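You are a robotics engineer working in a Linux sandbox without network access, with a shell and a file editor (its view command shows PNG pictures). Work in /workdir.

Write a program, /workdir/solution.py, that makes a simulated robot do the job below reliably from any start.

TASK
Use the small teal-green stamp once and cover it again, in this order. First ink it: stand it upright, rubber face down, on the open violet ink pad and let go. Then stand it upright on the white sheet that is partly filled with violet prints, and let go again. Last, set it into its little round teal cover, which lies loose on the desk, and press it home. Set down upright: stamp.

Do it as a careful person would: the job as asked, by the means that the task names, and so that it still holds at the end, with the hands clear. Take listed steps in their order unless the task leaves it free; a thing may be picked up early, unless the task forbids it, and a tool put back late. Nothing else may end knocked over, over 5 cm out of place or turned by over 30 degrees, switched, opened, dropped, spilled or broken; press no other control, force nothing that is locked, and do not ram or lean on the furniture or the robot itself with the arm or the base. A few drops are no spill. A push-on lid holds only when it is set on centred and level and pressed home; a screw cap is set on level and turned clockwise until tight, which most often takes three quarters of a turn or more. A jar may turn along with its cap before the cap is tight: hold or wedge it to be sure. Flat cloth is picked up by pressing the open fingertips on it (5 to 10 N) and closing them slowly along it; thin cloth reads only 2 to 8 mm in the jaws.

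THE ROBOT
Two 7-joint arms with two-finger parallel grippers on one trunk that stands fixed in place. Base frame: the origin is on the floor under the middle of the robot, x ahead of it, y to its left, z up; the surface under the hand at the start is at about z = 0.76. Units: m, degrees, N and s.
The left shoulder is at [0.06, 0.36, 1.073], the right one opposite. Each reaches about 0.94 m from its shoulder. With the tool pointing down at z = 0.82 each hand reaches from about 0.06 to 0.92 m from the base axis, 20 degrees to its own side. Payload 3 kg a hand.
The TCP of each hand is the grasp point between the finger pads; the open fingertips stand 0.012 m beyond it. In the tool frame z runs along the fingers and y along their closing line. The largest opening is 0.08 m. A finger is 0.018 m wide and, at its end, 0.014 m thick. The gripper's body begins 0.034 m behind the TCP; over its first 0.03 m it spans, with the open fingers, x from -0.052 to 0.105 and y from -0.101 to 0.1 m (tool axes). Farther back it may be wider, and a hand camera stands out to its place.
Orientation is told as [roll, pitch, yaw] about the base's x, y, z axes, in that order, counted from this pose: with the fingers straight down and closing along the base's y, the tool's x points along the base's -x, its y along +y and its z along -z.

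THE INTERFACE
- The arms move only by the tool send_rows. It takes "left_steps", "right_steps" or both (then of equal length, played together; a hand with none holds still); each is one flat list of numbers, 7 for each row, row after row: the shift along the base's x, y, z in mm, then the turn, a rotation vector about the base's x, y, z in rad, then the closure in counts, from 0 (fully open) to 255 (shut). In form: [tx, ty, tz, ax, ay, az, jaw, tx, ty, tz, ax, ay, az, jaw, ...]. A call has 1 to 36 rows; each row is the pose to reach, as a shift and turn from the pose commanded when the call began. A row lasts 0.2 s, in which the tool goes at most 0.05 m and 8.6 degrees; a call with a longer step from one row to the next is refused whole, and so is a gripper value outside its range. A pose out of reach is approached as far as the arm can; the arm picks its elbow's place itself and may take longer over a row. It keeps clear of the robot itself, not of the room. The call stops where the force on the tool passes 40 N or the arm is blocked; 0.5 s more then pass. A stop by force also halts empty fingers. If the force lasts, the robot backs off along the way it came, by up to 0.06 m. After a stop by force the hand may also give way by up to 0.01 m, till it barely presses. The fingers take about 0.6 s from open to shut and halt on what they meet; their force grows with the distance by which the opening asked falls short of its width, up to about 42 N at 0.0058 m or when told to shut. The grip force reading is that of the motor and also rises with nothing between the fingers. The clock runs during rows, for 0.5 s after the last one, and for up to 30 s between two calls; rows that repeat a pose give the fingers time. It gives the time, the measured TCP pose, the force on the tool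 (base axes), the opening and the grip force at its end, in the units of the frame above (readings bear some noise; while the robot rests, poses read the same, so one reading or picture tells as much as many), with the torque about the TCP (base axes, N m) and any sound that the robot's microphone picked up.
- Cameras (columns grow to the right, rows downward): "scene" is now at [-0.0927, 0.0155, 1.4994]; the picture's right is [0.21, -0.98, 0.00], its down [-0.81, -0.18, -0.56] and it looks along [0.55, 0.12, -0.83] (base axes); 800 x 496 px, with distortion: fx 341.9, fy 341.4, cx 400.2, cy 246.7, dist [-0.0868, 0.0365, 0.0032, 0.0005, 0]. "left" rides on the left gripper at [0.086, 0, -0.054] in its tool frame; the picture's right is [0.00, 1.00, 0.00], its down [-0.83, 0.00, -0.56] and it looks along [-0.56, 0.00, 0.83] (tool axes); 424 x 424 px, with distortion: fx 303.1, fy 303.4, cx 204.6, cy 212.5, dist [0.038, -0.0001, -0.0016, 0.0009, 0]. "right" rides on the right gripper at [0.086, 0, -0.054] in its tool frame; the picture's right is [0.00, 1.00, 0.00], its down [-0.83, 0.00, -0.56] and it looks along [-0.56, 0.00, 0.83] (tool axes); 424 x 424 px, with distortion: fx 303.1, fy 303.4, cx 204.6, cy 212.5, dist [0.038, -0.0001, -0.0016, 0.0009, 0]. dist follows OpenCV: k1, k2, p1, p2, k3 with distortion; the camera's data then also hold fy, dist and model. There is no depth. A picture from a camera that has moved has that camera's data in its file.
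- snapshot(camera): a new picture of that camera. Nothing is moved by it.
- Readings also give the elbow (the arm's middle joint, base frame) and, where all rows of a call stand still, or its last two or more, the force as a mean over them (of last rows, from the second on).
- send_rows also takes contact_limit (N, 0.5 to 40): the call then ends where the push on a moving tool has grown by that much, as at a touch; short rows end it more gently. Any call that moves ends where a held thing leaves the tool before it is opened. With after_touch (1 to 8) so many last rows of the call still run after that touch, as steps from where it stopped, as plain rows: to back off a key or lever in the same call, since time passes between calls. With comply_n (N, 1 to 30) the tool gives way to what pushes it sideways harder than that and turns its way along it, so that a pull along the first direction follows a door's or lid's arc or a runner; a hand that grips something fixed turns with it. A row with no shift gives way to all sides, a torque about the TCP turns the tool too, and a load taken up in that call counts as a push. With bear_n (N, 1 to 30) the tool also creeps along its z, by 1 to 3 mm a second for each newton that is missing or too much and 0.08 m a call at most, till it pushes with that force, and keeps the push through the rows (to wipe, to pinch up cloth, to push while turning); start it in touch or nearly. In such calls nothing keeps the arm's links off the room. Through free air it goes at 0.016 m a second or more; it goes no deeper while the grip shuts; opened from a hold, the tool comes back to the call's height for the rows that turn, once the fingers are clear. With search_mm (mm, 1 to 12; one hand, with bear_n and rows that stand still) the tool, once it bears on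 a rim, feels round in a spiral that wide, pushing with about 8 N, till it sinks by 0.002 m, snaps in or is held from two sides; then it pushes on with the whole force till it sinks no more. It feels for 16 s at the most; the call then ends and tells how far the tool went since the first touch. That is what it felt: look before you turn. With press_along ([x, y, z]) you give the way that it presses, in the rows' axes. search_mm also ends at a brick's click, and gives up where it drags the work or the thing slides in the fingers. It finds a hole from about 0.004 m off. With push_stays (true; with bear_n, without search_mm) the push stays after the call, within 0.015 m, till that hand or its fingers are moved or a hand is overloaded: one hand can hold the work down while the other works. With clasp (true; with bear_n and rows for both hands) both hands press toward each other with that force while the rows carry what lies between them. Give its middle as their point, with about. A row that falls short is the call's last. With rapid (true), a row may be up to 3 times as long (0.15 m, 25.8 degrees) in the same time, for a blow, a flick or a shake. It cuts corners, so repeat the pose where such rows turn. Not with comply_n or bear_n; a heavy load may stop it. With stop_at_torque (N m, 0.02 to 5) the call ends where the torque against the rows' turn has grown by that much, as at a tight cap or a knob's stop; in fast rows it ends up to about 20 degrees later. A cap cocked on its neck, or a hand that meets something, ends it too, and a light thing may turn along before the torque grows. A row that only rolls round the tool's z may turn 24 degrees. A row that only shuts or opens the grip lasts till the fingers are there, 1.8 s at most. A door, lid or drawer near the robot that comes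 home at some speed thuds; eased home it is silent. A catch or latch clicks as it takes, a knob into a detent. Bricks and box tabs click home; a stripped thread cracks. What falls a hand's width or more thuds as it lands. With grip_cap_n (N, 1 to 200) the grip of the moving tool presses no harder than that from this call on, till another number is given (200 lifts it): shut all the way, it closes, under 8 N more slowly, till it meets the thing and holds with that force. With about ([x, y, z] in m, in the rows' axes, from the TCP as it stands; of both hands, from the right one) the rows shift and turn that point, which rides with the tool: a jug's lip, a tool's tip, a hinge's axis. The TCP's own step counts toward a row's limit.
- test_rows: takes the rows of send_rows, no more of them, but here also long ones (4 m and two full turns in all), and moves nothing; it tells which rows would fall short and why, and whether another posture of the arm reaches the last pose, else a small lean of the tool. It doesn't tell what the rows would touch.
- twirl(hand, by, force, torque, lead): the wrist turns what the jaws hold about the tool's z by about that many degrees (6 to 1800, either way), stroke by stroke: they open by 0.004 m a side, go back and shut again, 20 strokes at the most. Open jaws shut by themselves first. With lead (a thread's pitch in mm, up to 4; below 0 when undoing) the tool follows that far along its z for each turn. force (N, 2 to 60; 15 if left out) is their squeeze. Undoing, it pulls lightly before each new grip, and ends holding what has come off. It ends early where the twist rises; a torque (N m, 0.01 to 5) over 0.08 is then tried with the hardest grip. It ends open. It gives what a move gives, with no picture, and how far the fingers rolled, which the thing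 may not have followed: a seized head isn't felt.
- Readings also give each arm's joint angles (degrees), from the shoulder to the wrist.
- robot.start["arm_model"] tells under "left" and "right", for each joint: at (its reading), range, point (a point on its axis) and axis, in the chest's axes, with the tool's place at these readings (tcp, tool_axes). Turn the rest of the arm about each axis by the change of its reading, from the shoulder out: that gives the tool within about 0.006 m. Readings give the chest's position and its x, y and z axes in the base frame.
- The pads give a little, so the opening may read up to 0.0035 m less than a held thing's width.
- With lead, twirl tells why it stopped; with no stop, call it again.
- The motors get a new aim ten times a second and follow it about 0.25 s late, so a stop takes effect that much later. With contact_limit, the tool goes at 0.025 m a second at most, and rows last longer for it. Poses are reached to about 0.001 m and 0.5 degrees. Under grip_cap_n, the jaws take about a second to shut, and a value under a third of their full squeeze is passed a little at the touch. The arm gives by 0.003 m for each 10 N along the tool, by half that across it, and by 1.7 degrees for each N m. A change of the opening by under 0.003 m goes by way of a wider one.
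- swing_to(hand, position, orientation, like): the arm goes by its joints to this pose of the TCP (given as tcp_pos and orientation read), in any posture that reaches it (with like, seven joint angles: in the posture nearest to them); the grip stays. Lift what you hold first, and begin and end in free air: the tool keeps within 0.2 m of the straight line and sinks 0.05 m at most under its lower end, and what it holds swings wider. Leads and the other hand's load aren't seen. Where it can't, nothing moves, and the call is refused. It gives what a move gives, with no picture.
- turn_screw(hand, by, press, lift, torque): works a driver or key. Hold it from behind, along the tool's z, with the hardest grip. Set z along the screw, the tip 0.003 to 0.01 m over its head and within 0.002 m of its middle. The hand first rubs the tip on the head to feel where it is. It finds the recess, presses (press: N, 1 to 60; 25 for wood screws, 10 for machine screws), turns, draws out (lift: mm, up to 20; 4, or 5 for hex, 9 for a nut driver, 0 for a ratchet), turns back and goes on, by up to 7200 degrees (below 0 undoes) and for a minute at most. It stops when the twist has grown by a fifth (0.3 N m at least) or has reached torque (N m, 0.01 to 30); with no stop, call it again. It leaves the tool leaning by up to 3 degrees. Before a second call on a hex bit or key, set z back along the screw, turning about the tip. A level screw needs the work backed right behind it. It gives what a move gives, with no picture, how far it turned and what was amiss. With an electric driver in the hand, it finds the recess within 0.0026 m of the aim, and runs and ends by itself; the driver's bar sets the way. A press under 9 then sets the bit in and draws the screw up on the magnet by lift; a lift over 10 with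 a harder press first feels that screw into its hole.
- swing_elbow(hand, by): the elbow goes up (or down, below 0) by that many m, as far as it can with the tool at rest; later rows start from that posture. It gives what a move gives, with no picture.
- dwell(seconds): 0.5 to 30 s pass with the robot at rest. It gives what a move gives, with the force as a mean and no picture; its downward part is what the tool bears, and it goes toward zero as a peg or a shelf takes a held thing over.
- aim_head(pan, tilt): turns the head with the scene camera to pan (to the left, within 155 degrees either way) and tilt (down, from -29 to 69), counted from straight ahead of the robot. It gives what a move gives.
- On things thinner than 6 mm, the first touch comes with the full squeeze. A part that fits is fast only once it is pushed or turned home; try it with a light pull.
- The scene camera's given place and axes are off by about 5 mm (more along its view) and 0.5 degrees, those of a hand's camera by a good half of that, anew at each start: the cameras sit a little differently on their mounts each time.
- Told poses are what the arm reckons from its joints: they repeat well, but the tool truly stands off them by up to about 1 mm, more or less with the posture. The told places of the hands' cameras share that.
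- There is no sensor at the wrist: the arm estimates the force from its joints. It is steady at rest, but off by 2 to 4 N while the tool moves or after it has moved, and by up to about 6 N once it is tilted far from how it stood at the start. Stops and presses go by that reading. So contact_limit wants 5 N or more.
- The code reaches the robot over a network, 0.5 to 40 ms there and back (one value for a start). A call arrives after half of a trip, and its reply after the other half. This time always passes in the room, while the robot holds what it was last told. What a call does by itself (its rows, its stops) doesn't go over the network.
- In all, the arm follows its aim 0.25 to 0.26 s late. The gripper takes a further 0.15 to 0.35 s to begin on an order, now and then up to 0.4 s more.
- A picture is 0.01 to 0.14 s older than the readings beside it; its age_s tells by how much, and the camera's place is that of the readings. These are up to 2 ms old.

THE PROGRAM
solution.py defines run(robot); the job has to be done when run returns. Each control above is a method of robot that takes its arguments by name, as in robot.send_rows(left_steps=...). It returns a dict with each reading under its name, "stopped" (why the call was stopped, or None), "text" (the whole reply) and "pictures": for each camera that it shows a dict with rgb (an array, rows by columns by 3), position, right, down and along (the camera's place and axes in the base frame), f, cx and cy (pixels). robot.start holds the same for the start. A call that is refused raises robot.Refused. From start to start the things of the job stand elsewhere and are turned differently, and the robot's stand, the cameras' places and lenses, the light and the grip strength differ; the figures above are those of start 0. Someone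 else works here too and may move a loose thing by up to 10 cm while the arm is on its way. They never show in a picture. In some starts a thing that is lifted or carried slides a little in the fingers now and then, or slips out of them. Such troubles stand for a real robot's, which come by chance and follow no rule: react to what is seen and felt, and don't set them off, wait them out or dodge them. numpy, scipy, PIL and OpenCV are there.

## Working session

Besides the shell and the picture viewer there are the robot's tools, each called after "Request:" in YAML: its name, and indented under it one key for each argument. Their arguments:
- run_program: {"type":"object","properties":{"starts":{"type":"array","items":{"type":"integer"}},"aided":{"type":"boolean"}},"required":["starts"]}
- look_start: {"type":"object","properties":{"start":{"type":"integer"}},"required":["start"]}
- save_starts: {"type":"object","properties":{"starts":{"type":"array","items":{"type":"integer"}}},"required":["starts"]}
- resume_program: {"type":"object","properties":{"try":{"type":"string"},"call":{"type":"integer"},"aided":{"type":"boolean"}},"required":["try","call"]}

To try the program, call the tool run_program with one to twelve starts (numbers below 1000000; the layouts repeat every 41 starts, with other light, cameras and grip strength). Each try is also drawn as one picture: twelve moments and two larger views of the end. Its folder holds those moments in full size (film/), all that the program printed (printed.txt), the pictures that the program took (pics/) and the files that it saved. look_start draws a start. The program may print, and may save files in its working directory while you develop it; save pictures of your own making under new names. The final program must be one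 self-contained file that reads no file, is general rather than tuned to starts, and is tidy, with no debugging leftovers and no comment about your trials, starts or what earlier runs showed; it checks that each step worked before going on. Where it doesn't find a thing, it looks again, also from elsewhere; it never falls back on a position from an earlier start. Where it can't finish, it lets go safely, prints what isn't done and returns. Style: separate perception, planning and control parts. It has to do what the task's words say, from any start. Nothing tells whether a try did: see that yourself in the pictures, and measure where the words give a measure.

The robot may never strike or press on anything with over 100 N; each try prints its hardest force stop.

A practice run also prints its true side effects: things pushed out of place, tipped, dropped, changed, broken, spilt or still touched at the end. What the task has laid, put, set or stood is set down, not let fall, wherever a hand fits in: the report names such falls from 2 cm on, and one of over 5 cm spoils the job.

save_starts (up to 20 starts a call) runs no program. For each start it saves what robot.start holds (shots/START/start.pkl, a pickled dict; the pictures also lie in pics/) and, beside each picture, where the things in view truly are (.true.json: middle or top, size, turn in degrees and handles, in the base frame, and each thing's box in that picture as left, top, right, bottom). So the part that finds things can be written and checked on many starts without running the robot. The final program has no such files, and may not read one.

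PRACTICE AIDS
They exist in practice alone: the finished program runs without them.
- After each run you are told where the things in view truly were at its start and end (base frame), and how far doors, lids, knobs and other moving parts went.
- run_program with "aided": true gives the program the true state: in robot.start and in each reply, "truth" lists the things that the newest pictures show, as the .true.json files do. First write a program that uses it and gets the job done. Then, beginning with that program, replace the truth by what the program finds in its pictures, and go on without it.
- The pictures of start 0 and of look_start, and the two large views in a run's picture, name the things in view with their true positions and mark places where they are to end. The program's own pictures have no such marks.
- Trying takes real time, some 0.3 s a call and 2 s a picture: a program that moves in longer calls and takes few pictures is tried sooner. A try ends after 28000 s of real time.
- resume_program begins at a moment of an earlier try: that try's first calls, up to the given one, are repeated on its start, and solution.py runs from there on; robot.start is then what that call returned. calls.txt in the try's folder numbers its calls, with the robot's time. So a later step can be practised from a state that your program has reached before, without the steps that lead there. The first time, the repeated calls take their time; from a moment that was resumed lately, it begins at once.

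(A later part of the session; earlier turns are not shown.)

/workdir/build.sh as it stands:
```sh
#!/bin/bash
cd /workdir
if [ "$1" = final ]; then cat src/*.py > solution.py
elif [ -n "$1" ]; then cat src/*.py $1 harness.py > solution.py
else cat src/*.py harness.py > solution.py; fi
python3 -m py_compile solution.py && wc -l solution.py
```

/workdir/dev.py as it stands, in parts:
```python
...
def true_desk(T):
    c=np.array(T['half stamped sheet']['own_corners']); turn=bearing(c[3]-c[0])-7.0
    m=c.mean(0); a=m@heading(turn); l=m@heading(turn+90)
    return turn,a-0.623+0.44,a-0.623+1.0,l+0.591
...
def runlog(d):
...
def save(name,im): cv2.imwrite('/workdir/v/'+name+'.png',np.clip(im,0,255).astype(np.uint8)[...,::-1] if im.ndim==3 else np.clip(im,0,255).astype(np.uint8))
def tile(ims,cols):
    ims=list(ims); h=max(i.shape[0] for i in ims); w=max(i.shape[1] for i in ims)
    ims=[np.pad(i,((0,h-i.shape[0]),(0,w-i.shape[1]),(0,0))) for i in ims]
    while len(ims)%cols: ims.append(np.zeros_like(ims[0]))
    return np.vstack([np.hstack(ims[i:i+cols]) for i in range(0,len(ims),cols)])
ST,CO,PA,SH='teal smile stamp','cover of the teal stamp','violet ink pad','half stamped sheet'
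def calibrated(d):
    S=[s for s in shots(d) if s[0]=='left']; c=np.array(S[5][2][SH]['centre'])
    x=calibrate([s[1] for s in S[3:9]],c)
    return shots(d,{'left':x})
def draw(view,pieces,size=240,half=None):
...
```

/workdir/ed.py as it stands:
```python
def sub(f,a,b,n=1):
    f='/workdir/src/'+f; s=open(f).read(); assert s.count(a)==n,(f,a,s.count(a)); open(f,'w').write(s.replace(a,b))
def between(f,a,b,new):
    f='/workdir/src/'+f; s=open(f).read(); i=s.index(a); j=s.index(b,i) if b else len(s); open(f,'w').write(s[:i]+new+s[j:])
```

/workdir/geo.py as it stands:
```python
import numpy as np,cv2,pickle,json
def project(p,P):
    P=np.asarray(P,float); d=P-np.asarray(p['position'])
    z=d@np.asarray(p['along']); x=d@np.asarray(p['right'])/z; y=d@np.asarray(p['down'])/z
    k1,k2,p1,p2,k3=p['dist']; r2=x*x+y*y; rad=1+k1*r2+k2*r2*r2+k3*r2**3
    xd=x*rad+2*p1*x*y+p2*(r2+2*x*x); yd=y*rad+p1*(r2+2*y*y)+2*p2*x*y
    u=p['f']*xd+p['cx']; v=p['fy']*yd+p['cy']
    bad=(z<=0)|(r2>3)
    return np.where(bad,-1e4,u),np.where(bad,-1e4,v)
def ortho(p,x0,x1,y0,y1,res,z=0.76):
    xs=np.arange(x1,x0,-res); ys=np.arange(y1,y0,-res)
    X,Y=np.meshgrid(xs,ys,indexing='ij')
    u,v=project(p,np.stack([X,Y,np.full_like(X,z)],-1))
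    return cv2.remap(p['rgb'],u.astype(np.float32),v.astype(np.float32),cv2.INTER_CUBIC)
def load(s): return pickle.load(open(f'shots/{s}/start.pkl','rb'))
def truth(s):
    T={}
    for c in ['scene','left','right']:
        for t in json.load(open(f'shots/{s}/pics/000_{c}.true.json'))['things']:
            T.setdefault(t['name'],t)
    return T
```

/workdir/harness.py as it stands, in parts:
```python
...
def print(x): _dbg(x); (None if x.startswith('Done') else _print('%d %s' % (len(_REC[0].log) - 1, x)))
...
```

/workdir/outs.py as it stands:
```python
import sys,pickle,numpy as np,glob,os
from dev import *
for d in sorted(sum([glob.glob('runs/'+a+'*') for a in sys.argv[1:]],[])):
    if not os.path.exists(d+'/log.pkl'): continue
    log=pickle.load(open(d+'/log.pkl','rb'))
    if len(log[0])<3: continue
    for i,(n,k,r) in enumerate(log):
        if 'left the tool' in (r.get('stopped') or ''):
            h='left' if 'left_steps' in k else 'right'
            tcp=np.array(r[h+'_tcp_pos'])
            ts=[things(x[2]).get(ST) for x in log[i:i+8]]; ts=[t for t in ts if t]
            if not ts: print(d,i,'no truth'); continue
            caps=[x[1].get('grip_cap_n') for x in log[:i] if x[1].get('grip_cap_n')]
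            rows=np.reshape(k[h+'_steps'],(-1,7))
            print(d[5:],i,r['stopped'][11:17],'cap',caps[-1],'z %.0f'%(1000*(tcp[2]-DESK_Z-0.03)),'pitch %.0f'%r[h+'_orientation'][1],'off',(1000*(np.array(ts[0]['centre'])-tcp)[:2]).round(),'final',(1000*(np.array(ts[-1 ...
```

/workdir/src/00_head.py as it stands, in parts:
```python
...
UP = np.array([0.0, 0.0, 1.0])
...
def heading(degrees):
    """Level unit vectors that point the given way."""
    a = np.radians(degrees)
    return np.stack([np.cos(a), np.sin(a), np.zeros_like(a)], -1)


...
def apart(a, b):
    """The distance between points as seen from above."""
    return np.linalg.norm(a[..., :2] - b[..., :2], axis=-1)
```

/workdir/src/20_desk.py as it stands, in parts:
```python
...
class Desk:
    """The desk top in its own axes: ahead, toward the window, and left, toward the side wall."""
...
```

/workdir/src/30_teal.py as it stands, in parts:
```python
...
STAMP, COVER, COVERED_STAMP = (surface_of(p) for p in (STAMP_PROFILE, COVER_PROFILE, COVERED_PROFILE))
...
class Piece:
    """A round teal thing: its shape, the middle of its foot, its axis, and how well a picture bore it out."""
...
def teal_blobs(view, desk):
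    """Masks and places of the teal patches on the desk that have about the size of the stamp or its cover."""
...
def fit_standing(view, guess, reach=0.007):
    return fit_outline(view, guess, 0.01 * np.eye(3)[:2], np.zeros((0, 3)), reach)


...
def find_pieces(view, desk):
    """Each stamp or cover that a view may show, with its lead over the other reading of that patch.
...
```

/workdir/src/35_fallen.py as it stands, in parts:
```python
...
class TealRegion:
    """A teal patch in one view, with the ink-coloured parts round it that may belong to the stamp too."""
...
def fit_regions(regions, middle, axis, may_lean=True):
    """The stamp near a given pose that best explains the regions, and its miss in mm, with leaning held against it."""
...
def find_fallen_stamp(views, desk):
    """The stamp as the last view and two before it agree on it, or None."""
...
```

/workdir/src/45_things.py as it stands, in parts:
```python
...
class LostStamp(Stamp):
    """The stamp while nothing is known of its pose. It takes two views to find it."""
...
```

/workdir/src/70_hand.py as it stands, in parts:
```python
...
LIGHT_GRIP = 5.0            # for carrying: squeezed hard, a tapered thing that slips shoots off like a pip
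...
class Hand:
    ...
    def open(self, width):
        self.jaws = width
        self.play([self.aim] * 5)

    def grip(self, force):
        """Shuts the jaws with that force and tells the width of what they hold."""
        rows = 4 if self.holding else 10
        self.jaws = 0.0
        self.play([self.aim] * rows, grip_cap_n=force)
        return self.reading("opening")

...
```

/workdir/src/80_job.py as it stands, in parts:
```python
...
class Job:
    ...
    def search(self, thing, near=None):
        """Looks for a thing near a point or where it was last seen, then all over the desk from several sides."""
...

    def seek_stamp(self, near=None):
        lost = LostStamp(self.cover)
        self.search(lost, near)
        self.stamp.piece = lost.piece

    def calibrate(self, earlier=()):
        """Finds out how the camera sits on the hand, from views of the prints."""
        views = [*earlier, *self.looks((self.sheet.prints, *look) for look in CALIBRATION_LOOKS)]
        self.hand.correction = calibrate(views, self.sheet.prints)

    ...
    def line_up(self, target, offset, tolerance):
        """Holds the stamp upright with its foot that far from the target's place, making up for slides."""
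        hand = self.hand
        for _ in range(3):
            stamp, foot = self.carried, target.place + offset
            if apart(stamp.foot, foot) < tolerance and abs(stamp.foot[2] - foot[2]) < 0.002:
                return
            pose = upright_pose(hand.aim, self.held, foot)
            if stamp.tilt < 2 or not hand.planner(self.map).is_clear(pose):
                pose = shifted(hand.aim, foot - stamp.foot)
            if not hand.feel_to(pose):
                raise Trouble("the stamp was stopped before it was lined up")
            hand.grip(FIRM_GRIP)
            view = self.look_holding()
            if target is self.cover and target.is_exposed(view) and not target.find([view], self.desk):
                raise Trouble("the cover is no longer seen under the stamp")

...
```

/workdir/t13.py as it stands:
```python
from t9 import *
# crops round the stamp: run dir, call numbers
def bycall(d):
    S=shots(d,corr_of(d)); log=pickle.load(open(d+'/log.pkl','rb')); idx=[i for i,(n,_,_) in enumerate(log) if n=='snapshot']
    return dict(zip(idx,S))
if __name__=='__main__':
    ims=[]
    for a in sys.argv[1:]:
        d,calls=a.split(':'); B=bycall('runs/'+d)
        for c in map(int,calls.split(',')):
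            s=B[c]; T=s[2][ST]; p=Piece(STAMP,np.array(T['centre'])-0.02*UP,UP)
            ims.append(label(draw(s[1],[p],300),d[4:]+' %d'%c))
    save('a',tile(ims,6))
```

```bash
cd /workdir && sed -n '/ 65 \|^65\|\[65/,$p' runs/032_start24/debug.txt | cut -c1-170 | head -24; echo; sed -n '/\[62/,$p' runs/032_start10/debug.txt | cut -c1-170 | head -32; python outs.py 032
```

```text
   [65 send_rows] stopped in row 20 (left hand): the held thing left the tool; the commanded pose is now the
Trying to cover the stamp: the left arm was stopped in row 20 (left hand): the held thing left the tool; the commanded pose is now the measured one.
   66 plan_carry left pitch 0>0 yaw 45>45 z 0.818 cost 20
   68 find stamp False
Trying to cover the stamp: the stamp is not where it was.
   73 find lost False
   75 find lost False
   77 find lost False
   79 find lost False
   81 find lost False
   83 find lost False
   85 find lost True [633.   -0.8 760. ] tilt 0 level 0 err [ 1.  -1.8 -0.4] true tilt 0
   85 plan_carry left pitch 0>0 yaw -60>-30 z 0.818 cost 11
   87 find stamp True [580.7  -6.6 760. ] tilt 0 sup 0.99 err [ 0.7  0.4 -0.4] true tilt 0
Trying to cover the stamp: the stamp is not where it was.
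   90 find lost False
   92 find lost True [580.4  -6.8 760. ] tilt 0 level 0 err [ 0.4  0.2 -0.4] true tilt 0
   92 plan_carry left pitch 0>0 yaw 15>15 z 0.818 cost 9
   94 find stamp True [579.8  -6.6 760. ] tilt 0 sup 0.98 err [-0.2  0.4 -0.4] true tilt 0
   97 find stamp True [580.   -6.9 760. ] tilt 0 sup 0.99 err [ 0.   0.1 -0.4] true tilt 0
  102 look_holding foot [ 0.3  0.3 29.9] axis [0. 0.] sup 0.93 open 19.6 z 28.4 tilt 0.5 err [-0.1  0.5  0.1] true tilt 1
  102 find cover True [772.9  69.  762. ] sup 1.00 err [-0.1  0.  -0.1] true tilt 0
  105 look_holding foot [ 0.2  0.4 29.9] axis [ 0.2 -0.9] sup 0.71 open 18.8 z 10.4 tilt 0.7 err [-0.1  0.  -1. ] true tilt 1
  105 find cover True [772.7  68.9 762. ] sup 1.00 err [-0.3 -0.1 -0.1] true tilt 0

   [62 send_rows] stopped in row 20 (left hand): the held thing left the tool; the commanded pose is now the
Trying to stamp the sheet: the left arm was stopped in row 20 (left hand): the held thing left the tool; the commanded pose is now the measured one.
   63 plan_carry left pitch 0>0 yaw 45>45 z 0.818 cost 15
   65 find stamp False
Trying to stamp the sheet: the stamp is not where it was.
   70 find lost False
   72 find lost True [ 552.1 -123.5  764.8] tilt 34 level 0 err [-2.5  1.5  1.1] true tilt 0
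   72 plan_carry left pitch -22>12 yaw -39>-39 z 0.814 cost 54
   74 find stamp True [ 552.1 -123.5  764.8] tilt 34 sup 0.00 err [-2.5  1.5  1.1] true tilt 0
   77 find stamp True [ 552.1 -123.5  764.8] tilt 34 sup 0.00 err [-2.5  1.5  1.1] true tilt 0
   84 find stamp False
Trying to stamp the sheet: the stamp does not stand yet.
   87 find lost False
   89 find lost True [522.2 -91.5 774.2] tilt 101 level 0 err [ 0.4  0.2 -0.5] true tilt 101
   89 plan_carry left pitch 18>18 yaw -2>-194 z 0.796 cost 68
   91 find stamp True [522.2 -91.5 774.2] tilt 101 sup 0.00 err [ 0.4  0.2 -0.5] true tilt 101
   94 find stamp True [522.2 -91.5 774.2] tilt 101 sup 0.00 err [ 0.4  0.2 -0.5] true tilt 101
Trying to stamp the sheet: the stamp does not stand yet.
  107 find lost False
  109 find lost True [ 555.7 -103.7  774.2] tilt 101 level 0 err [ 1.1 -0.8 -0.5] true tilt 101
  109 plan_carry left pitch -22>58 yaw -24>-99 z 0.796 cost 145
  111 find stamp True [ 555.7 -103.7  774.2] tilt 101 sup 0.00 err [ 1.1 -0.8 -0.5] true tilt 101
  114 find stamp True [ 555.7 -103.7  774.2] tilt 101 sup 0.00 err [ 1.1 -0.8 -0.5] true tilt 101
  123 find stamp True [539.6 -95.  760. ] tilt 0 sup 1.00 err [ 0.6 -0.  -0.4] true tilt 1
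  123 plan_carry left pitch 0>0 yaw -105>-105 z 0.818 cost 12
  125 find stamp True [539.4 -95.1 760. ] tilt 0 sup 0.99 err [ 0.4 -0.1 -0.4] true tilt 1
  128 find stamp True [539.6 -95.1 760. ] tilt 0 sup 0.98 err [ 0.6 -0.1 -0.4] true tilt 1
  132 look_holding foot [ 1.   0.2 29.4] axis [-0.3 -0.4] sup 1.00 open 19.6 z 29.0 tilt 0.3 err [ 0.1  0.7 -0.3] true tilt 2
  132 find sheet True [ 545. -200.  760.]
  135 look_holding foot [ 0.9  0.3 29.3] axis [-0.3 -0.5] sup 1.00 open 18.6 z 5.0 tilt 0.4 err [ 0.7  0.8 -0.3] true tilt 2
  137 dab True z 30.3 F [-1.2, 1.0, 10.0]
  140 find stamp True [ 544.3 -201.3  760. ] tilt 0 sup 1.00 err [ 0.3  0.7 -0.4] true tilt 0
032_start10 29 row 14 cap 5.0 z 29 pitch 0 off [0. 1.] final [-3. -4.] z 33 tilt 0
032_start10 47 row 15 cap 5.0 z 28 pitch 0 off [42. 20.] final [42. 20.] z 20 tilt 0
032_start10 62 row 20 cap 5.0 z 29 pitch -0 off [-2. 64.] final [-2. 64.] z 20 tilt 0
032_start24 65 row 20 cap 5.0 z 27 pitch 0 off [ -4. -35.] final [ -4. -35.] z 20 tilt 0
032_start3 38 row 12 cap 5.0 z 27 pitch 44 off [-71. -30.] final [-71. -30.] z 20 tilt 0
032_start34 65 row 11 cap 5.0 z 28 pitch 44 off [ 10. -55.] final [ 10. -55.] z 11 tilt 101
032_start41 65 row 7  cap 5.0 z 28 pitch 0 off [ -1. -36.] final [ -1. -36.] z 20 tilt 0
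032_start59 49 row 10 cap 5.0 z 28 pitch -0 off [ 1. 64.] final [ 1. 64.] z 20 tilt 0
032_start6 64 row 10 cap 5.0 z 28 pitch -0 off [ -5. -65.] final [ -5. -65.] z 20 tilt 0
032_start6 79 row 11 cap 5.0 z 28 pitch -0 off [ -7. -71.] final [ -7. -71.] z 20 tilt 0
```

```bash
cd /workdir && cat src/30_teal.py src/35_fallen.py
```

```text
# ----------------------------------------------------------------------------
# Perception: the stamp and its cover, by their outlines
# ----------------------------------------------------------------------------
def surface_of(profile):
    """Rings of points on a body of revolution about z."""
    heights = np.union1d(profile[:, 0], np.arange(0, profile[-1, 0], 0.0015))
    radii = np.interp(heights, *profile.T)
    return radii[:, None, None] * heading(np.arange(0.0, 360.0, 4.0)) + heights[:, None, None] * UP


STAMP, COVER, COVERED_STAMP = (surface_of(p) for p in (STAMP_PROFILE, COVER_PROFILE, COVERED_PROFILE))


@dataclass(frozen=True)
class Piece:
    """A round teal thing: its shape, the middle of its foot, its axis, and how well a picture bore it out."""
    shape: np.ndarray
    foot: np.ndarray
    axis: np.ndarray
    support: float = 0.0

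    @property
    def length(self):
        return self.shape[-1, 0, 2]

    @property
    def middle(self):
        return self.foot + self.axis * self.length / 2

    @property
    def tilt(self):
        return np.degrees(np.arccos(np.clip(self.axis[2], -1, 1)))

    @property
    def fallen(self):
        return self.tilt > 8

    @property
    def frame(self):
        """The base's axes as rows, after the shortest turn that takes z to the piece's axis."""
        halfway = self.axis + UP
        return (np.eye(3) - np.outer(halfway, halfway) / max(halfway[2], 1e-9)) * [[1], [1], [-1]]

    @property
    def surface(self):
        return self.foot + self.shape @ self.frame

    @property
    def level(self):
        """The height of its lowest point."""
        return self.surface[..., 2].min()

    def placed(self, middle, axis):
        return replace(self, foot=middle - unit(axis) * self.length / 2, axis=unit(axis))

    def moved(self, turn, shift):
        return replace(self, foot=turn @ self.foot + shift, axis=turn @ self.axis)

    def silhouette(self, view):
        mask = np.zeros(view.clear.shape, np.uint8)
        rings = np.round(16 * view.project(self.surface[:, ::2])).astype(np.int32)
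        if rings.min() > -15000:
            for lower, upper in zip(rings, rings[1:]):
                cv2.fillConvexPoly(mask, cv2.convexHull(np.vstack([lower, upper])), 1, shift=4)
        return mask.astype(bool)


def outline(view, piece):
    """Points of the piece's shape that lie on its outline in a view, with the outward directions there."""
    mask = piece.silhouette(view).astype(np.uint8)
    borders, _ = cv2.findContours(mask, cv2.RETR_EXTERNAL, cv2.CHAIN_APPROX_NONE)
    if not borders or len(borders[0]) < 12:
        return np.zeros((0, 3)), np.zeros((0, 2))
    border = borders[0][::1 + len(borders[0]) // 130, 0]
    down, right = np.gradient(smooth(mask.astype(np.float32), 2.0))
    normals = -unit(np.column_stack([g[border[:, 1], border[:, 0]] for g in (right, down)]) + 1e-9)
    pixels = view.project(piece.surface).reshape(-1, 2)
    out, along = (n @ pixels.T - (n * border).sum(1, keepdims=True) for n in (normals, normals[:, ::-1] * [-1, 1]))
    chosen = np.argmax(np.where((np.abs(along) < 2) & (out < 3), out, -np.inf), 1)
    return piece.shape.reshape(-1, 3)[chosen], normals


def teal_signals(view, shape):
    """Three images: one that falls from teal to desk or sheet, one that falls from teal to pad, and blueness."""
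    red_weight = 1.15 if shape is COVER else 1.6            # ink stains make the stamp dark rather than green
    rgb = smooth(view.rgb, 0.8)
    red, green, blue = np.moveaxis(rgb, -1, 0)
    return np.dstack([green - red_weight * red, 2 * green - red - 0.7 * blue, tints(rgb)[1]])


@dataclass(frozen=True)
class Edges:
    """Where teal ends along a set of lines in a picture."""
    pixels: np.ndarray
    strength: np.ndarray
    in_sight: np.ndarray
    on_pad: np.ndarray          # the pad lies behind the edge
    faded: np.ndarray           # the teal turns into the pad's colour before it ends


def teal_edges(view, signals, pixels, normals, reach):
    steps = np.arange(-reach - 1, reach + 1.01, 0.25)
    values, seen = view.sample(signals, pixels[:, None] + steps[:, None] * normals[:, None])
    in_sight, on_pad = seen[:, np.abs(steps) < 2.1].all(1), values[:, steps > 1, 2].max(1) > 0.52
    values = np.where(on_pad[:, None], values[..., 1], values[..., 0])
    falls = np.where(seen[:, :-4] & seen[:, 4:], values[:, :-4] - values[:, 4:], 0)
    steps = steps[2:-2]
    best = np.argmax(falls * (1 - 0.3 * (steps / reach) ** 2), 1)
    strength = falls[np.arange(len(best)), best]
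    peak = np.maximum(falls - 0.6 * strength[:, None], 0) * (np.abs(steps - steps[best, None]) < 2.1)
    found = pixels + ((peak * steps).sum(1) / np.maximum(peak.sum(1), 1e-6))[:, None] * normals
    within, beyond = view.sample(signals, np.array([found - 2 * normals, found + 2 * normals]))[0][..., 2]
    return Edges(found, strength, in_sight, on_pad, on_pad & ((within > 0.05) | (beyond < 0.52)))


def tamed(misses):
    """Misses whose squares grow only slowly once they are large."""
    return np.sign(misses) * np.sqrt(np.log1p(misses ** 2))


def fit_outline(view, guess, shifts, leans, reach):
    """Moves a piece till its outline lies on the picture's edges, which are sought within reach.

    The rows of shifts and leans are the ways in which its middle and its axis may move, each
    as long as such a move is likely to be.
    """
    def posed(x):
        return guess.placed(guess.middle + x[:len(shifts)] @ shifts, guess.axis + x[len(shifts):] @ leans)

    def misses(x):
        piece = posed(x)
        return ((view.project(piece.foot + points @ piece.frame) - pixels) * normals).sum(1)

    signals, scale = teal_signals(view, guess.shape), view.scale(guess.middle)
    x = np.zeros(len(shifts) + len(leans))
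    for width in np.maximum(np.round(scale * reach * np.array([1.0, 0.6, 0.3, 0.0])), 2):
        piece = posed(x)
        points, normals = outline(view, piece)
        if not len(points):
            return replace(guess, support=0.0)
        edges = teal_edges(view, signals, view.project(piece.foot + points @ piece.frame), normals, width)
        judged = edges.in_sight & ~(edges.faded & (points[:, 2] < INKED_HEIGHT) & (guess.shape is STAMP))
        good = judged & (edges.strength > max(2.0, 0.2 * np.percentile(edges.strength, 75)))
        if good.sum() < 10 or edges.in_sight.mean() < 0.3:
            return replace(guess, support=0.0)
        points, normals, pixels = points[good], normals[good], edges.pixels[good]
        weight = np.sqrt(40 / len(points))
        x = least_squares(lambda x: np.append(weight * tamed(misses(x) / (0.25 * width)), x), x, xtol=1e-4).x
    tolerance = max(0.6, 0.0004 * scale) * np.where(edges.on_pad[good], 1.5, 1.0)
    return replace(posed(x), support=(np.abs(misses(x)) < tolerance).sum() / judged.sum())


def teal_mask(view):
    greener, bluer = tints(smooth(view.rgb, 0.8))
    return view.clear & (greener > 0.22) & (greener - bluer > 0.17) & (bluer > -0.4)


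def stained_mask(view):
    """All that may be part of the stamp once it has ink on it."""
    return view.clear & (violet(view.rgb) | (tints(smooth(view.rgb, 0.8))[0] > 0.22))


def teal_blobs(view, desk):
    """Masks and places of the teal patches on the desk that have about the size of the stamp or its cover."""
    labels, count = ndimage.label(closed(teal_mask(view), 2))
    for label in 1 + np.flatnonzero(np.bincount(labels.ravel())[1:] >= 12):
        blob = labels == label
        place = view.cast(ndimage.center_of_mass(blob)[::-1], DESK_Z + 0.01)
        area = blob.sum() / view.scale(place) ** 2
        if 0.00004 < area < 0.0022 and desk.holds(place, -0.02):
            yield blob, place


def guesses(view, blob):
    """What a teal patch may be: the cover, or the stamp standing on the desk or the pad."""
    pixel = ndimage.center_of_mass(blob)[::-1]
    low = view.cast(pixel, DESK_Z + 0.003)
    away = unit((low - view.position) * [1, 1, 0])
    for shift in (0.0, 0.007):
        yield Piece(COVER, low + shift * away - 0.003 * UP, UP)
    for level in (DESK_Z, DESK_Z + PAD_HEIGHT):
        yield Piece(STAMP, view.cast(pixel, level + 0.018) - 0.018 * UP, UP)


def fit_standing(view, guess, reach=0.007):
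    return fit_outline(view, guess, 0.01 * np.eye(3)[:2], np.zeros((0, 3)), reach)


def on_pad(view, piece):
    """Whether the surface round a piece is violet."""
    ring = piece.foot + 0.017 * heading(np.arange(0.0, 360.0, 10.0))
    masks = np.dstack([violet(view.rgb), piece.silhouette(view)]).astype(np.float32)
    (values,), (seen,) = view.sample(masks, view.project(ring[None]))
    return 2 * (values[:, 0] > 0.5)[seen & (values[:, 1] == 0)].sum() > (seen & (values[:, 1] == 0)).sum()


def share_of(mask, view, piece):
    """How much of what the view shows of a piece lies in a mask."""
    inside = piece.silhouette(view) & view.clear
    return mask[inside].sum() / max(inside.sum(), 1)


def merit(view, piece, blob):
    """How well a piece explains a teal patch: edges met, no teal left over, and a stamp teal all over."""
    spill = (blob & ~grown(piece.silhouette(view) & view.clear, 1)).sum() / blob.sum()
    if piece.shape is COVER:
        return piece.support - 1.5 * spill
    bare = max(0.7 - share_of(blob, view, piece), 0)
    wrong_level = on_pad(view, piece) != (piece.foot[2] > DESK_Z + PAD_HEIGHT / 2)
    return piece.support - 1.5 * spill - bare - 0.2 * wrong_level


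def find_pieces(view, desk):
    """Each stamp or cover that a view may show, with its lead over the other reading of that patch.

    A patch that is partly out of sight has no lead.
    """
    fringe = grown(np.pad(~view.clear, 1, constant_values=True), 3)[1:-1, 1:-1]
    for blob, _ in teal_blobs(view, desk):
        fits = [fit_standing(view, guess) for guess in guesses(view, blob)]
        merits = np.array([merit(view, fit, blob) for fit in fits])
        is_cover = np.array([fit.shape is COVER for fit in fits])
        for own in (is_cover, ~is_cover):
            best = np.argmax(np.where(own, merits, -np.inf))
            if merits[best] > 0.5:
                lead = merits[best] - max(merits[~own].max(), 0.3)
                yield fits[best], min(lead, 0.0) if (blob & fringe).any() else lead


def find_piece(views, desk, shape):
    """The clearest sighting of the stamp or the cover, or None."""
    sightings = [(piece, lead) for view in views for piece, lead in find_pieces(view, desk)
                 if piece.shape is shape and lead > 0.12]
    return max(sightings, key=lambda sighting: sighting[1])[0] if sightings else None


def follow_piece(view, piece):
    """The piece, placed more exactly if it stands, provided that the view shows it about where it was; else None."""
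    if piece.fallen:
        return piece if share_of(stained_mask(view), view, piece) > 0.5 else None
    piece = max((fit_standing(view, piece, reach) for reach in (0.002, 0.007)), key=lambda fit: fit.support)
    return piece if piece.support > 0.62 and share_of(teal_mask(view), view, piece) > 0.1 else None


def find_held_stamp(view, grasped, tool):
    """The stamp between the fingers, or None. Since the grasp it may have slid along them and leant toward one."""
    shifts = np.diag([0.0002, 0.002, 0.005]) @ tool.T
    leans = np.array([0.08 * tool[:, 1], 0.007 * np.cross(tool[:, 1], grasped.axis)])
    fits = [fit_outline(view, replace(grasped, foot=grasped.foot + slide * tool[:, 2]), shifts, leans, 0.003)
            for slide in (0.0, 0.003, 0.007, 0.011, 0.015, 0.019)]
    former = np.nonzero(grasped.silhouette(view))
    teal = teal_mask(view)[former]
    best = max(fits, key=lambda fit: fit.support - 2 * (teal & ~fit.silhouette(view)[former]).mean())
    return best if best.support > 0.35 else None


# ----------------------------------------------------------------------------
# Perception: the stamp after a fall, when it may stand, lean or lie anyhow
# ----------------------------------------------------------------------------
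SKIN = STAMP[STAMP[:, 0, 2] > 0.004][::-4, ::8].reshape(-1, 3)
CORE_HEIGHTS = np.arange(0.007, 0.036, 0.0025)
CORE_RADII = np.interp(CORE_HEIGHTS, *STAMP_PROFILE.T)


class TealRegion:
    """A teal patch in one view, with the ink-coloured parts round it that may belong to the stamp too."""

    def __init__(self, view, blob, place):
        self.distances = [ndimage.distance_transform_edt(~mask & view.clear) / view.scale(place)
                          for mask in (blob, blob | stained_mask(view))]
        border = np.argwhere(blob & grown(~blob, 1))[:, ::-1]
        self.rays = unit(view.rays(border[np.linspace(0, len(border) - 1, 60).astype(int)]))
        self.view = view

    def misses(self, stamp):
        """How far the stamp stands out of the patch, and the patch out of the stamp."""
        pixels = self.view.project(stamp.foot + SKIN @ stamp.frame).T[::-1]
        off_teal, off_stains = (ndimage.map_coordinates(d, pixels, order=1, mode="nearest") for d in self.distances)
        core = stamp.foot + np.outer(CORE_HEIGHTS, stamp.axis) - self.view.position
        spilt = (np.linalg.norm(np.cross(self.rays[:, None], core), axis=-1) - CORE_RADII).min(1)
        return np.append(off_stains + 0.2 * off_teal * (SKIN[:, 2] > INKED_HEIGHT), np.maximum(spilt, 0))


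def fit_regions(regions, middle, axis, may_lean=True):
    """The stamp near a given pose that best explains the regions, and its miss in mm, with leaning held against it."""
    guess = Piece(STAMP, middle, axis)

    def posed(x):
        return guess.placed(middle + 0.01 * x[:3], axis + may_lean * x[3:] @ guess.frame[:2])

    def misses(x):
        stamp = posed(x)
        return 1000 * np.concatenate([region.misses(stamp) for region in regions])

    fit = least_squares(misses, np.zeros(5), loss="soft_l1", xtol=3e-3, max_nfev=30)
    return posed(fit.x), np.abs(fit.fun).mean() + 0.03 * may_lean


def find_fallen_stamp(views, desk):
    """The stamp as the last view and two before it agree on it, or None."""
    sightings = [(view, blob, place) for view in views for blob, place in teal_blobs(view, desk)]
    fits = []
    for middle in [place for view, _, place in sightings if view is views[-1]]:
        nearby = [sighting for sighting in sightings if apart(sighting[2], middle) < 0.03][-3:]
        if nearby[0][0] is not views[-1]:
            regions = [TealRegion(*sighting) for sighting in nearby]
            fits.append(fit_regions(regions, middle, UP, may_lean=False))
            fits += [fit_regions(regions, middle, axis) for axis in (UP, *heading(np.arange(0.0, 360.0, 60.0)))]
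    fits = [(stamp, miss) for stamp, miss in fits if miss < 0.5 and -0.005 < stamp.level - DESK_Z < PAD_HEIGHT + 0.005]
    return min(fits, key=lambda fit: fit[1])[0] if fits else None


def resting(stamp, level):
    return replace(stamp, foot=stamp.foot + (level - stamp.level) * UP)


def lying(stamp, place, direction):
    """The stamp on its side, with its middle over a place and its top that way."""
    return resting(stamp.placed(place, heading(direction) + UP / np.tan(np.radians(LYING_TILT))), place[2])


def settled(stamp, cover):
    """A roughly known stamp, put exactly as it can rest: on the desk, in the cover, or on the pad or its lid."""
    level = DESK_Z + PAD_HEIGHT * (stamp.level > DESK_Z + PAD_HEIGHT / 2)
    if not stamp.fallen:
        stamp = stamp.placed(stamp.middle, UP)
        level = DESK_Z + COVER_SEAT if apart(stamp.foot, cover.foot) < 0.005 else level
    elif abs(stamp.tilt - LYING_TILT) < 5:
        stamp = lying(stamp, stamp.middle, bearing(stamp.axis))
    return resting(stamp, level)
```

```bash
cd /workdir && cat t29.py show.py | head -40; cat > t40.py <<'E'
from dev import *
import sys
d='runs/032_start10'
S=[s for s in calibrated(d) if s[0]=='left']
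log=runlog(d); idx=[i for i,(n,k,r) in enumerate(log) if n=='snapshot']
by=dict(zip(idx,S)); desk=Desk(*true_desk(S[-1][2]))
V=[by[i][1] for i in (70,72)]; T=by[72][2]
st=find_fallen_stamp(V,desk); true=Piece(STAMP,np.array([*T[ST]['centre'][:2],.76]),UP)
print(st.tilt,st.level)
sight=[(v,b,p) for v in V for b,p in teal_blobs(v,desk)]
R=[TealRegion(*s) for s in sight if apart(s[2],true.middle)<0.03]
for ax,ml in [(UP,False),(UP,True)]+[(a,True) for a in heading(np.arange(0.,360,60))]:
    p,m=fit_regions(R,sight[-1][2],ax,ml); print(ml,round(p.tilt),round(m,3),round(1000*(p.level-.76),1),1000*(p.middle-true.middle))
ims=[]
for i in (70,72,74,77):
    v=by[i][1]; ims.append(draw(v,[true,st],280))
    f=fit_standing(v,true); print(i,f.support,1000*(f.foot-true.foot),[(p.shape is STAMP,round(l,2)) for p,l in find_pieces(v,desk)])
save('a',tile(ims,4))
E
python t40.py
```

```text
from t13 import *
B=bycall('runs/'+sys.argv[1]); ims=[]
for c in map(int,sys.argv[2:]):
    v=B[c][1]; im=v.rgb*1.3; im[~v.clear]*=[1,.6,.6]; ims.append(label(im[::-1,::-1].copy(),str(c)))
save('a',tile(ims,4))
import sys,pickle,numpy as np
from dev import things
d=sys.argv[1]; a,b=map(int,sys.argv[2:4]); log=pickle.load(open('runs/'+d+'/log.pkl','rb')); h=sys.argv[4] if len(sys.argv)>4 else 'left'
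for i in range(a,b+1):
    n,k,r=log[i]
    if n=='snapshot': print(i,n); continue
    rows=np.reshape(k.get(h+'_steps',np.zeros(7)),(-1,7)); t=things(r).get('teal smile stamp',{})
    print(i,n,len(rows),rows[-1].round(2).tolist(),{x:y for x,y in k.items() if 'steps' not in x},'tcp',r[h+'_tcp_pos'],r[h+'_orientation'],'F',r[h+'_ft_force'],'op',r[h+'_opening'],'J',r[h+'_joint angles'],t.get('centre'),t.get('tilt'),(r['stopped'] or '')[:40])
34.128695145563235 0.7559922309778035
False 0 16.756 110.4 [ -4.114  50.126 110.385]
True 77 24.764 169.8 [  4.74  171.408 165.593]
True 164 28.635 163.5 [ 12.644 179.089 164.542]
True 74 15.453 120.8 [ 11.727 107.959 117.116]
True 112 21.415 166.1 [ -3.738 152.782 159.986]
True 64 15.041 135.1 [  0.563 100.113 133.129]
True 162 21.693 146.8 [ -9.102 139.499 147.84 ]
True 122 20.538 159.5 [ -5.655 149.129 155.954]
70 0.9069767441860465 [-0.345  0.035  0.   ] [(False, 0.0)]
72 0.9876543209876543 [-0.063  0.075  0.   ] [(True, np.float64(0.69)), (False, np.float64(0.68))]
74 0.9181818181818182 [-0.529  0.547  0.   ] [(True, np.float64(0.61))]
77 0.9716981132075472 [-1.056  1.027  0.   ] [(True, np.float64(0.65))]
```

View /workdir/v/a.png

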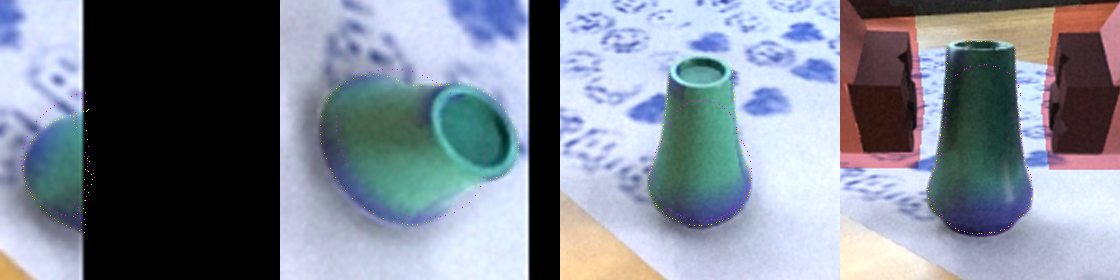

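```bash
cd /workdir && python - <<'E'
import glob,pickle
for d in sorted(glob.glob('runs/03[012]*')):
    log=pickle.load(open(d+'/log.pkl','rb'))
    for i,(n,k,r) in enumerate(log):
        if 'left the tool' in (r.get('stopped') or ''):
            h='left' if 'left_steps' in k else 'right'
            print(d[5:],i,r[h+'_opening'],r[h+'_gripper_force'],log[i+1][2].get(h+'_opening'),end=' | ')
E
```

```text
030_start41 29 0.0108 0.1 0.0 | 030_start41 49 0.0256 0.1 0.0 | 030_start45 66 0.0022 0.1 0.0496 | 030_start45 113 0.0065 0.2 0.0499 | 030_start45 146 0.0015 0.0 0.0496 | 030_start47 29 0.0168 0.0 0.0 | 030_start47 95 0.0092 0.1 0.0502 | 030_start49 64 0.0187 13.5 0.0192 | 031_start22 36 0.0032 0.0 0.0504 | 031_start22 65 0.0 7.7 0.05 | 031_start22 129 0.0 0.3 0.0497 | 031_start24 46 0.0006 0.1 0.0496 | 031_start24 62 0.0 0.2 0.0496 | 031_start24 109 0.0 1.3 0.0496 | 031_start38 65 0.0118 0.1 0.0 | 031_start41 36 0.0012 0.0 0.0495 | 031_start52 30 0.008 0.0 0.0502 | 031_start52 68 0.0 1.4 0.0498 | 031_start52 83 0.0144 2.6 0.0 | 031_start52 118 0.0 4.2 0.0498 | 032_start10 29 0.0156 0.2 0.0145 | 032_start10 47 0.0 6.3 0.0499 | 032_start10 62 0.0145 0.0 0.0 | 032_start24 65 0.0132 0.0 0.0 | 032_start3 38 0.0129 0.6 0.0 | 032_start34 65 0.0 0.0 0.0496 | 032_start41 65 0.0 0.0 0.0496 | 032_start59 49 0.0 14.4 0.0498 | 032_start6 64 0.0 2.2 0.0494 | 032_start6 79 0.0 0.1 0.0497 | 
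```

```bash
cd /workdir && python - <<'E'
from ed import *
sub('80_job.py','''        hand = self.hand
        if hand.holding and not self.stamp.piece.fallen:''','''        hand = self.hand
        if hand.holding:
            hand.grip(LIGHT_GRIP)       # fingers that have just lost the stamp take a while to shut
        if hand.holding and not self.stamp.piece.fallen:''')
between('80_job.py','    def seek_stamp(self, near=None):','    def calibrate(','''    def seek_stamp(self, near=None):
        """Finds the stamp, and has a better look if it turns up far from where it was sought."""
        lost = LostStamp(self.cover)
        self.search(lost, near)
        if near is None or apart(lost.place, near) > 0.035:
            self.search(lost)
        self.stamp.piece = lost.piece

''')
E
./build.sh; cat src/10_view.py src/25_calib.py src/40_flat.py
```

```text
1973 solution.py
# ----------------------------------------------------------------------------
# Perception: cameras
# ----------------------------------------------------------------------------
@dataclass(frozen=True)
class Patch:
    """A level grid of cells; rows run along x and columns along y."""
    x0: float
    y0: float
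    rows: int
    cols: int
    cell: float

    @classmethod
    def around(cls, centre, half, cell):
        n = int(round(half / cell))
        return cls(centre[0] - n * cell, centre[1] - n * cell, 2 * n + 1, 2 * n + 1, cell)

    @classmethod
    def covering(cls, points, cell):
        low, high = points[:, :2].min(0), points[:, :2].max(0)
        return cls(*low, *(np.ceil((high - low) / cell).astype(int) + 1), cell)

    def place(self, row, col, z=DESK_Z):
        row, col = np.asarray(row, float), np.asarray(col, float)
        return np.stack([self.x0 + row * self.cell, self.y0 + col * self.cell, np.full(row.shape, z)], -1)

    def places(self, z=DESK_Z):
        return self.place(*np.indices((self.rows, self.cols)), z)

    def index(self, points):
        return (points[..., 0] - self.x0) / self.cell, (points[..., 1] - self.y0) / self.cell


@dataclass(frozen=True)
class View:
    """A picture with its camera. The columns of axes are right, down and along."""
    rgb: np.ndarray
    position: np.ndarray
    axes: np.ndarray
    lens: np.ndarray
    dist: np.ndarray
    clear: np.ndarray           # False where the robot's own fingers are in the way

    @classmethod
    def of(cls, picture):
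        rgb = np.asarray(picture["rgb"], np.float32)
        axes = np.column_stack([picture[k] for k in ("right", "down", "along")])
        lens = np.array([[picture["f"], 0, picture["cx"]],
                         [0, picture.get("fy", picture["f"]), picture["cy"]], [0, 0, 1]])
        return cls(rgb, np.array(picture["position"], float), Rotation.from_matrix(axes).as_matrix(), lens,
                   np.array(picture.get("dist", np.zeros(5)), float), np.ones(rgb.shape[:2], bool))

    def project(self, points):
        """Pixels (column, row) of points; far outside the picture for those out of sight."""
        local = (np.asarray(points) - self.position) @ self.axes
        depth = np.maximum(local[..., 2], 1e-6)
        x, y = local[..., 0] / depth, local[..., 1] / depth
        r2 = x * x + y * y
        lost = r2 > 2.5
        x, y, r2 = (np.where(lost, 0.0, a) for a in (x, y, r2))
        k1, k2, p1, p2, k3 = self.dist
        radial = 1 + r2 * (k1 + r2 * (k2 + r2 * k3))
        u = self.lens[0, 0] * (x * radial + 2 * p1 * x * y + p2 * (r2 + 2 * x * x)) + self.lens[0, 2]
        v = self.lens[1, 1] * (y * radial + p1 * (r2 + 2 * y * y) + 2 * p2 * x * y) + self.lens[1, 2]
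        return np.where(lost[..., None], -1e3, np.stack([u, v], -1))

    def scale(self, point):
        """Pixels to the metre at a point."""
        return self.lens[0, 0] / np.linalg.norm(point - self.position)

    def rays(self, pixels):
        """The rays through the pixels, each as long as takes it one metre down."""
        pixels = np.asarray(pixels, float)
        flat = cv2.undistortPoints(pixels.reshape(-1, 1, 2), self.lens, self.dist).reshape(-1, 2)
        rays = np.column_stack([flat, np.ones(len(flat))]) @ self.axes.T
        return (rays / np.maximum(-rays[:, 2:], 1e-3)).reshape(pixels.shape[:-1] + (3,))

    def cast(self, pixels, z):
        """Where the rays through the pixels meet the level plane at height z."""
        return self.position + self.rays(pixels) * (self.position[2] - z)

    def sample(self, image, pixels):
        """Values of an image at an array of pixels, and whether each pixel shows the room."""
        u, v = (np.ascontiguousarray(pixels[..., k], np.float32) for k in (0, 1))
        values = cv2.remap(image, u, v, cv2.INTER_LINEAR, borderMode=cv2.BORDER_REPLICATE)
        return values, cv2.remap(self.clear.astype(np.float32), u, v, cv2.INTER_LINEAR) > 0.99

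    def from_above(self, patch, z=DESK_Z):
        """The picture as a map of the level plane at height z, and which cells were seen."""
        return self.sample(self.rgb, self.project(patch.places(z)))

    def corrected(self, correction):
        """This view with its camera shifted and turned (a rotation vector) in the camera's own axes."""
        return replace(self, position=self.position + self.axes @ correction[:3],
                       axes=self.axes @ Rotation.from_rotvec(correction[3:]).as_matrix())

    def without(self, solids):
        """This view with the outlines of some convex solids (arrays of corners) blanked."""
        clear = self.clear.astype(np.uint8)
        for corners in solids:
            pixels = self.project(corners).reshape(-1, 2)
            pixels = pixels[pixels[:, 0] > -999]
            if len(pixels) > 2:
                cv2.fillConvexPoly(clear, cv2.convexHull(np.round(pixels).astype(np.int32)), 0)
        return replace(self, clear=clear.astype(bool))


def smooth(image, sigma):
    return cv2.GaussianBlur(image, (0, 0), sigma)


def disc(radius):
    r = max(1, int(round(radius)))
    return cv2.getStructuringElement(cv2.MORPH_ELLIPSE, (2 * r + 1, 2 * r + 1))


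def opened(mask, radius):
    return cv2.morphologyEx(mask.astype(np.uint8), cv2.MORPH_OPEN, disc(radius)).astype(bool)


def closed(mask, radius):
    return cv2.morphologyEx(mask.astype(np.uint8), cv2.MORPH_CLOSE, disc(radius)).astype(bool)


def grown(mask, radius):
    return cv2.dilate(mask.astype(np.uint8), disc(radius)).astype(bool)


def shares(rgb):
    """Red, green and blue as shares of their sum; very dark pixels come out grey."""
    total = rgb.sum(-1, keepdims=True)
    return np.moveaxis((rgb + 3) / (total + 9), -1, 0)


def tints(rgb):
    """Log ratios of green to red and of blue to green; very dark pixels come out grey."""
    red, green, blue = np.moveaxis(np.log(rgb + 5), -1, 0)
    return green - red, blue - green


def violet(rgb, least=0.42):
    return tints(smooth(rgb, 0.7))[1] > least


def detail(rgb, seen, fine, coarse):
    """Band-passed log brightness per colour, which changes little with exposure and glare."""
    log = np.log(rgb + 12) * seen[..., None]
    weight = seen.astype(np.float32)
    near, far = (smooth(log, s) / np.maximum(smooth(weight, s), 1e-3)[..., None] for s in (fine, coarse))
    return ((near - far) * seen[..., None]).astype(np.float32)


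# ----------------------------------------------------------------------------
# Perception: how a hand's camera really sits on its mount
# ----------------------------------------------------------------------------
def matching_pixels(first, second, patch):
    """Pairs of pixels at which two views show the same spots of the desk's plane."""
    maps, seen = zip(*(view.from_above(patch) for view in (first, second)))
    both = ~grown(~(seen[0] & seen[1]), 6)
    marks = [detail(m, s, 1.6, 8.0)[..., :2].mean(-1) for m, s in zip(maps, seen)]
    if both.mean() < 0.1:
        return np.zeros((2, 0, 2))
    one, two = (np.clip(128 + 40 * m / m[both].std(), 0, 255).astype(np.uint8) for m in marks)
    spots = cv2.goodFeaturesToTrack(one, 150, 0.08, 10, mask=(~grown(~both, 14)).astype(np.uint8), blockSize=9)
    if spots is None:
        return np.zeros((2, 0, 2))
    there, found, _ = cv2.calcOpticalFlowPyrLK(one, two, spots, None, winSize=(31, 31), maxLevel=2)
    back, _, _ = cv2.calcOpticalFlowPyrLK(two, one, there, None, winSize=(31, 31), maxLevel=2)
    good = (found[:, 0] > 0) & (np.linalg.norm(back - spots, axis=-1)[:, 0] < 0.5)
    return np.array([view.project(patch.place(cells[good, 0, 1], cells[good, 0, 0]))
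                     for view, cells in ((first, spots), (second, there))])


def calibrate(views, centre):
    """The camera's correction that makes views of the desk around centre agree, or None."""
    patch = Patch.around(centre, 0.11, 0.0007)
    pairs = [(a, b) for a in range(len(views)) for b in range(a)]
    doubt = np.repeat([0.004, 0.006], 3)
    correction = np.zeros(6)
    for tolerance in (0.001, 0.0003, 0.0002):
        fixed = [view.corrected(correction) for view in views]
        matches = [(a, b, matching_pixels(fixed[a], fixed[b], patch)) for a, b in pairs]
        matches = [match for match in matches if match[2].shape[1] >= 10]
        if len(matches) < len(views):
            return None

        def gaps(x):
            return np.vstack([views[a].corrected(x).cast(pixels[0], DESK_Z) - views[b].corrected(x).cast(pixels[1], DESK_Z)
                              for a, b, pixels in matches])[:, :2]

        correction = least_squares(lambda x: np.append(gaps(x) / tolerance, x / doubt), correction,
                                   loss="soft_l1", x_scale=doubt).x
    return correction if np.median(np.linalg.norm(gaps(correction), axis=1)) < 0.0008 else None


# ----------------------------------------------------------------------------
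# Perception: the ink pad, the sheet and bare desk, by their colours and sizes
# ----------------------------------------------------------------------------
@dataclass(frozen=True)
class Rectangle:
    centre: np.ndarray
    turn: float
    size: tuple

    def depth(self, points):
        """How far inside the nearest edge the points lie."""
        offsets = points - self.centre
        return np.minimum(*(side / 2 - np.abs(offsets @ heading(self.turn + a)) for side, a in zip(self.size, (0, 90))))


def fit_rectangle(evidence, patch, size):
    """The rectangle of a given size with the highest mean evidence, and that mean."""
    cells = Patch.around((0, 0), np.hypot(*size) / 2, patch.cell).places(0.0)
    best, best_mean = None, -np.inf
    for turn in np.arange(0.0, 180.0, 3.0):
        kernel = np.clip(0.5 + Rectangle(np.zeros(3), turn, size).depth(cells) / patch.cell, 0, 1).astype(np.float32)
        means = cv2.filter2D(evidence.astype(np.float32), -1, kernel / kernel.sum(), borderType=cv2.BORDER_CONSTANT)
        if means.max() > best_mean:
            best = Rectangle(patch.place(*np.unravel_index(means.argmax(), means.shape)), turn, size)
            best_mean = means.max()
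    return best, best_mean


def vote(masks, seen):
    """1 where most of the views that see a cell say yes, -1 where they don't, 0 where none sees it."""
    yes, count = np.sum(np.logical_and(masks, seen), 0), np.sum(seen, 0)
    return np.where(count == 0, 0, np.where(2 * yes > count, 1, -1))


def find_pad(views, patch):
    maps, seen = zip(*(view.from_above(patch, DESK_Z + PAD_HEIGHT / 2) for view in views))
    evidence = vote([violet(rgb) for rgb in maps], seen)
    pad, mean = fit_rectangle(evidence, patch, PAD_SIZE)
    inside = evidence[pad.depth(patch.places()) > 0.004]
    return pad if mean > 0.4 and (inside < 0).mean() < 0.1 else None


def find_clearings(views, desk, patch):
    """Places, a few centimetres apart, with bare wood all round."""
    maps, seen = zip(*(view.from_above(patch) for view in views))
    bare = closed(vote([wood_mask(*both) for both in zip(maps, seen)], seen) > 0, 1)
    roomy = (ndimage.distance_transform_edt(bare) * patch.cell > 0.035) & desk.holds(patch.places(), 0.06)
    step = round(0.025 / patch.cell)
    return patch.places()[::step, ::step][roomy[::step, ::step]]


def paper_and_ink(view, patch):
    """Maps of printed-on paper, of the violet ink on it, and of what the view sees."""
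    rgb, seen = view.from_above(patch)
    bluer = tints(smooth(rgb, 0.7))[1]
    wider_than_a_print = disc(0.014 / patch.cell)
    ground = cv2.morphologyEx(np.where(seen, bluer, 1).astype(np.float32), cv2.MORPH_OPEN, wider_than_a_print)
    bright = cv2.morphologyEx(rgb[..., 1] * seen, cv2.MORPH_CLOSE, wider_than_a_print)
    ink = seen & (bluer - ground > 0.1) & (ground > 0.0) & (ground < 0.38) & (bright > 70) & (rgb[..., 1] < 0.9 * bright)
    printed = opened(closed(ink, 0.015 / patch.cell), 0.012 / patch.cell)
    ink &= grown(printed, 0.025 / patch.cell)
    if ink.sum() * patch.cell ** 2 < 0.0003:
        return np.zeros_like(seen), np.zeros_like(seen), seen
    tint, level = np.median(ground[ink]), np.median(bright[ink])
    return seen & (bluer > tint - 0.09) & (ground < 0.42) & (bright > 0.5 * level), ink, seen


def find_sheet(views, patch):
    """The middle of the prints on the sheet, and the blank spot nearest to the sheet's centre; or None."""
    papers, inks, seen = zip(*(paper_and_ink(view, patch) for view in views))
    seen = [shown & ink.any() for shown, ink in zip(seen, inks)]
    ink = np.any(inks, 0)
    sheet, mean = fit_rectangle(vote(papers, seen) + 0.5 * ink, patch, SHEET_SIZE)
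    places = patch.places()
    ink &= sheet.depth(places) > 0
    if mean < 0.7 or ink.sum() * patch.cell ** 2 < 0.002:
        return None
    blank = np.minimum(ndimage.distance_transform_edt(~closed(ink, 0.035 / patch.cell)) * patch.cell, 0.018)
    worth = 10 * blank - np.linalg.norm(places - sheet.centre, axis=-1) - (sheet.depth(places) < 0.04)
    return places[ink].mean(0), places[np.unravel_index(worth.argmax(), worth.shape)]


def on_sheet(view, point):
    """Whether a view shows the printed sheet all round a point."""
    patch = Patch.around(point, 0.12, 0.002)
    paper, _, seen = paper_and_ink(view, patch)
    around = seen & (apart(patch.places(), point) < 0.03)
    return around.sum() * patch.cell ** 2 > 0.0005 and paper[around].mean() > 0.9
```

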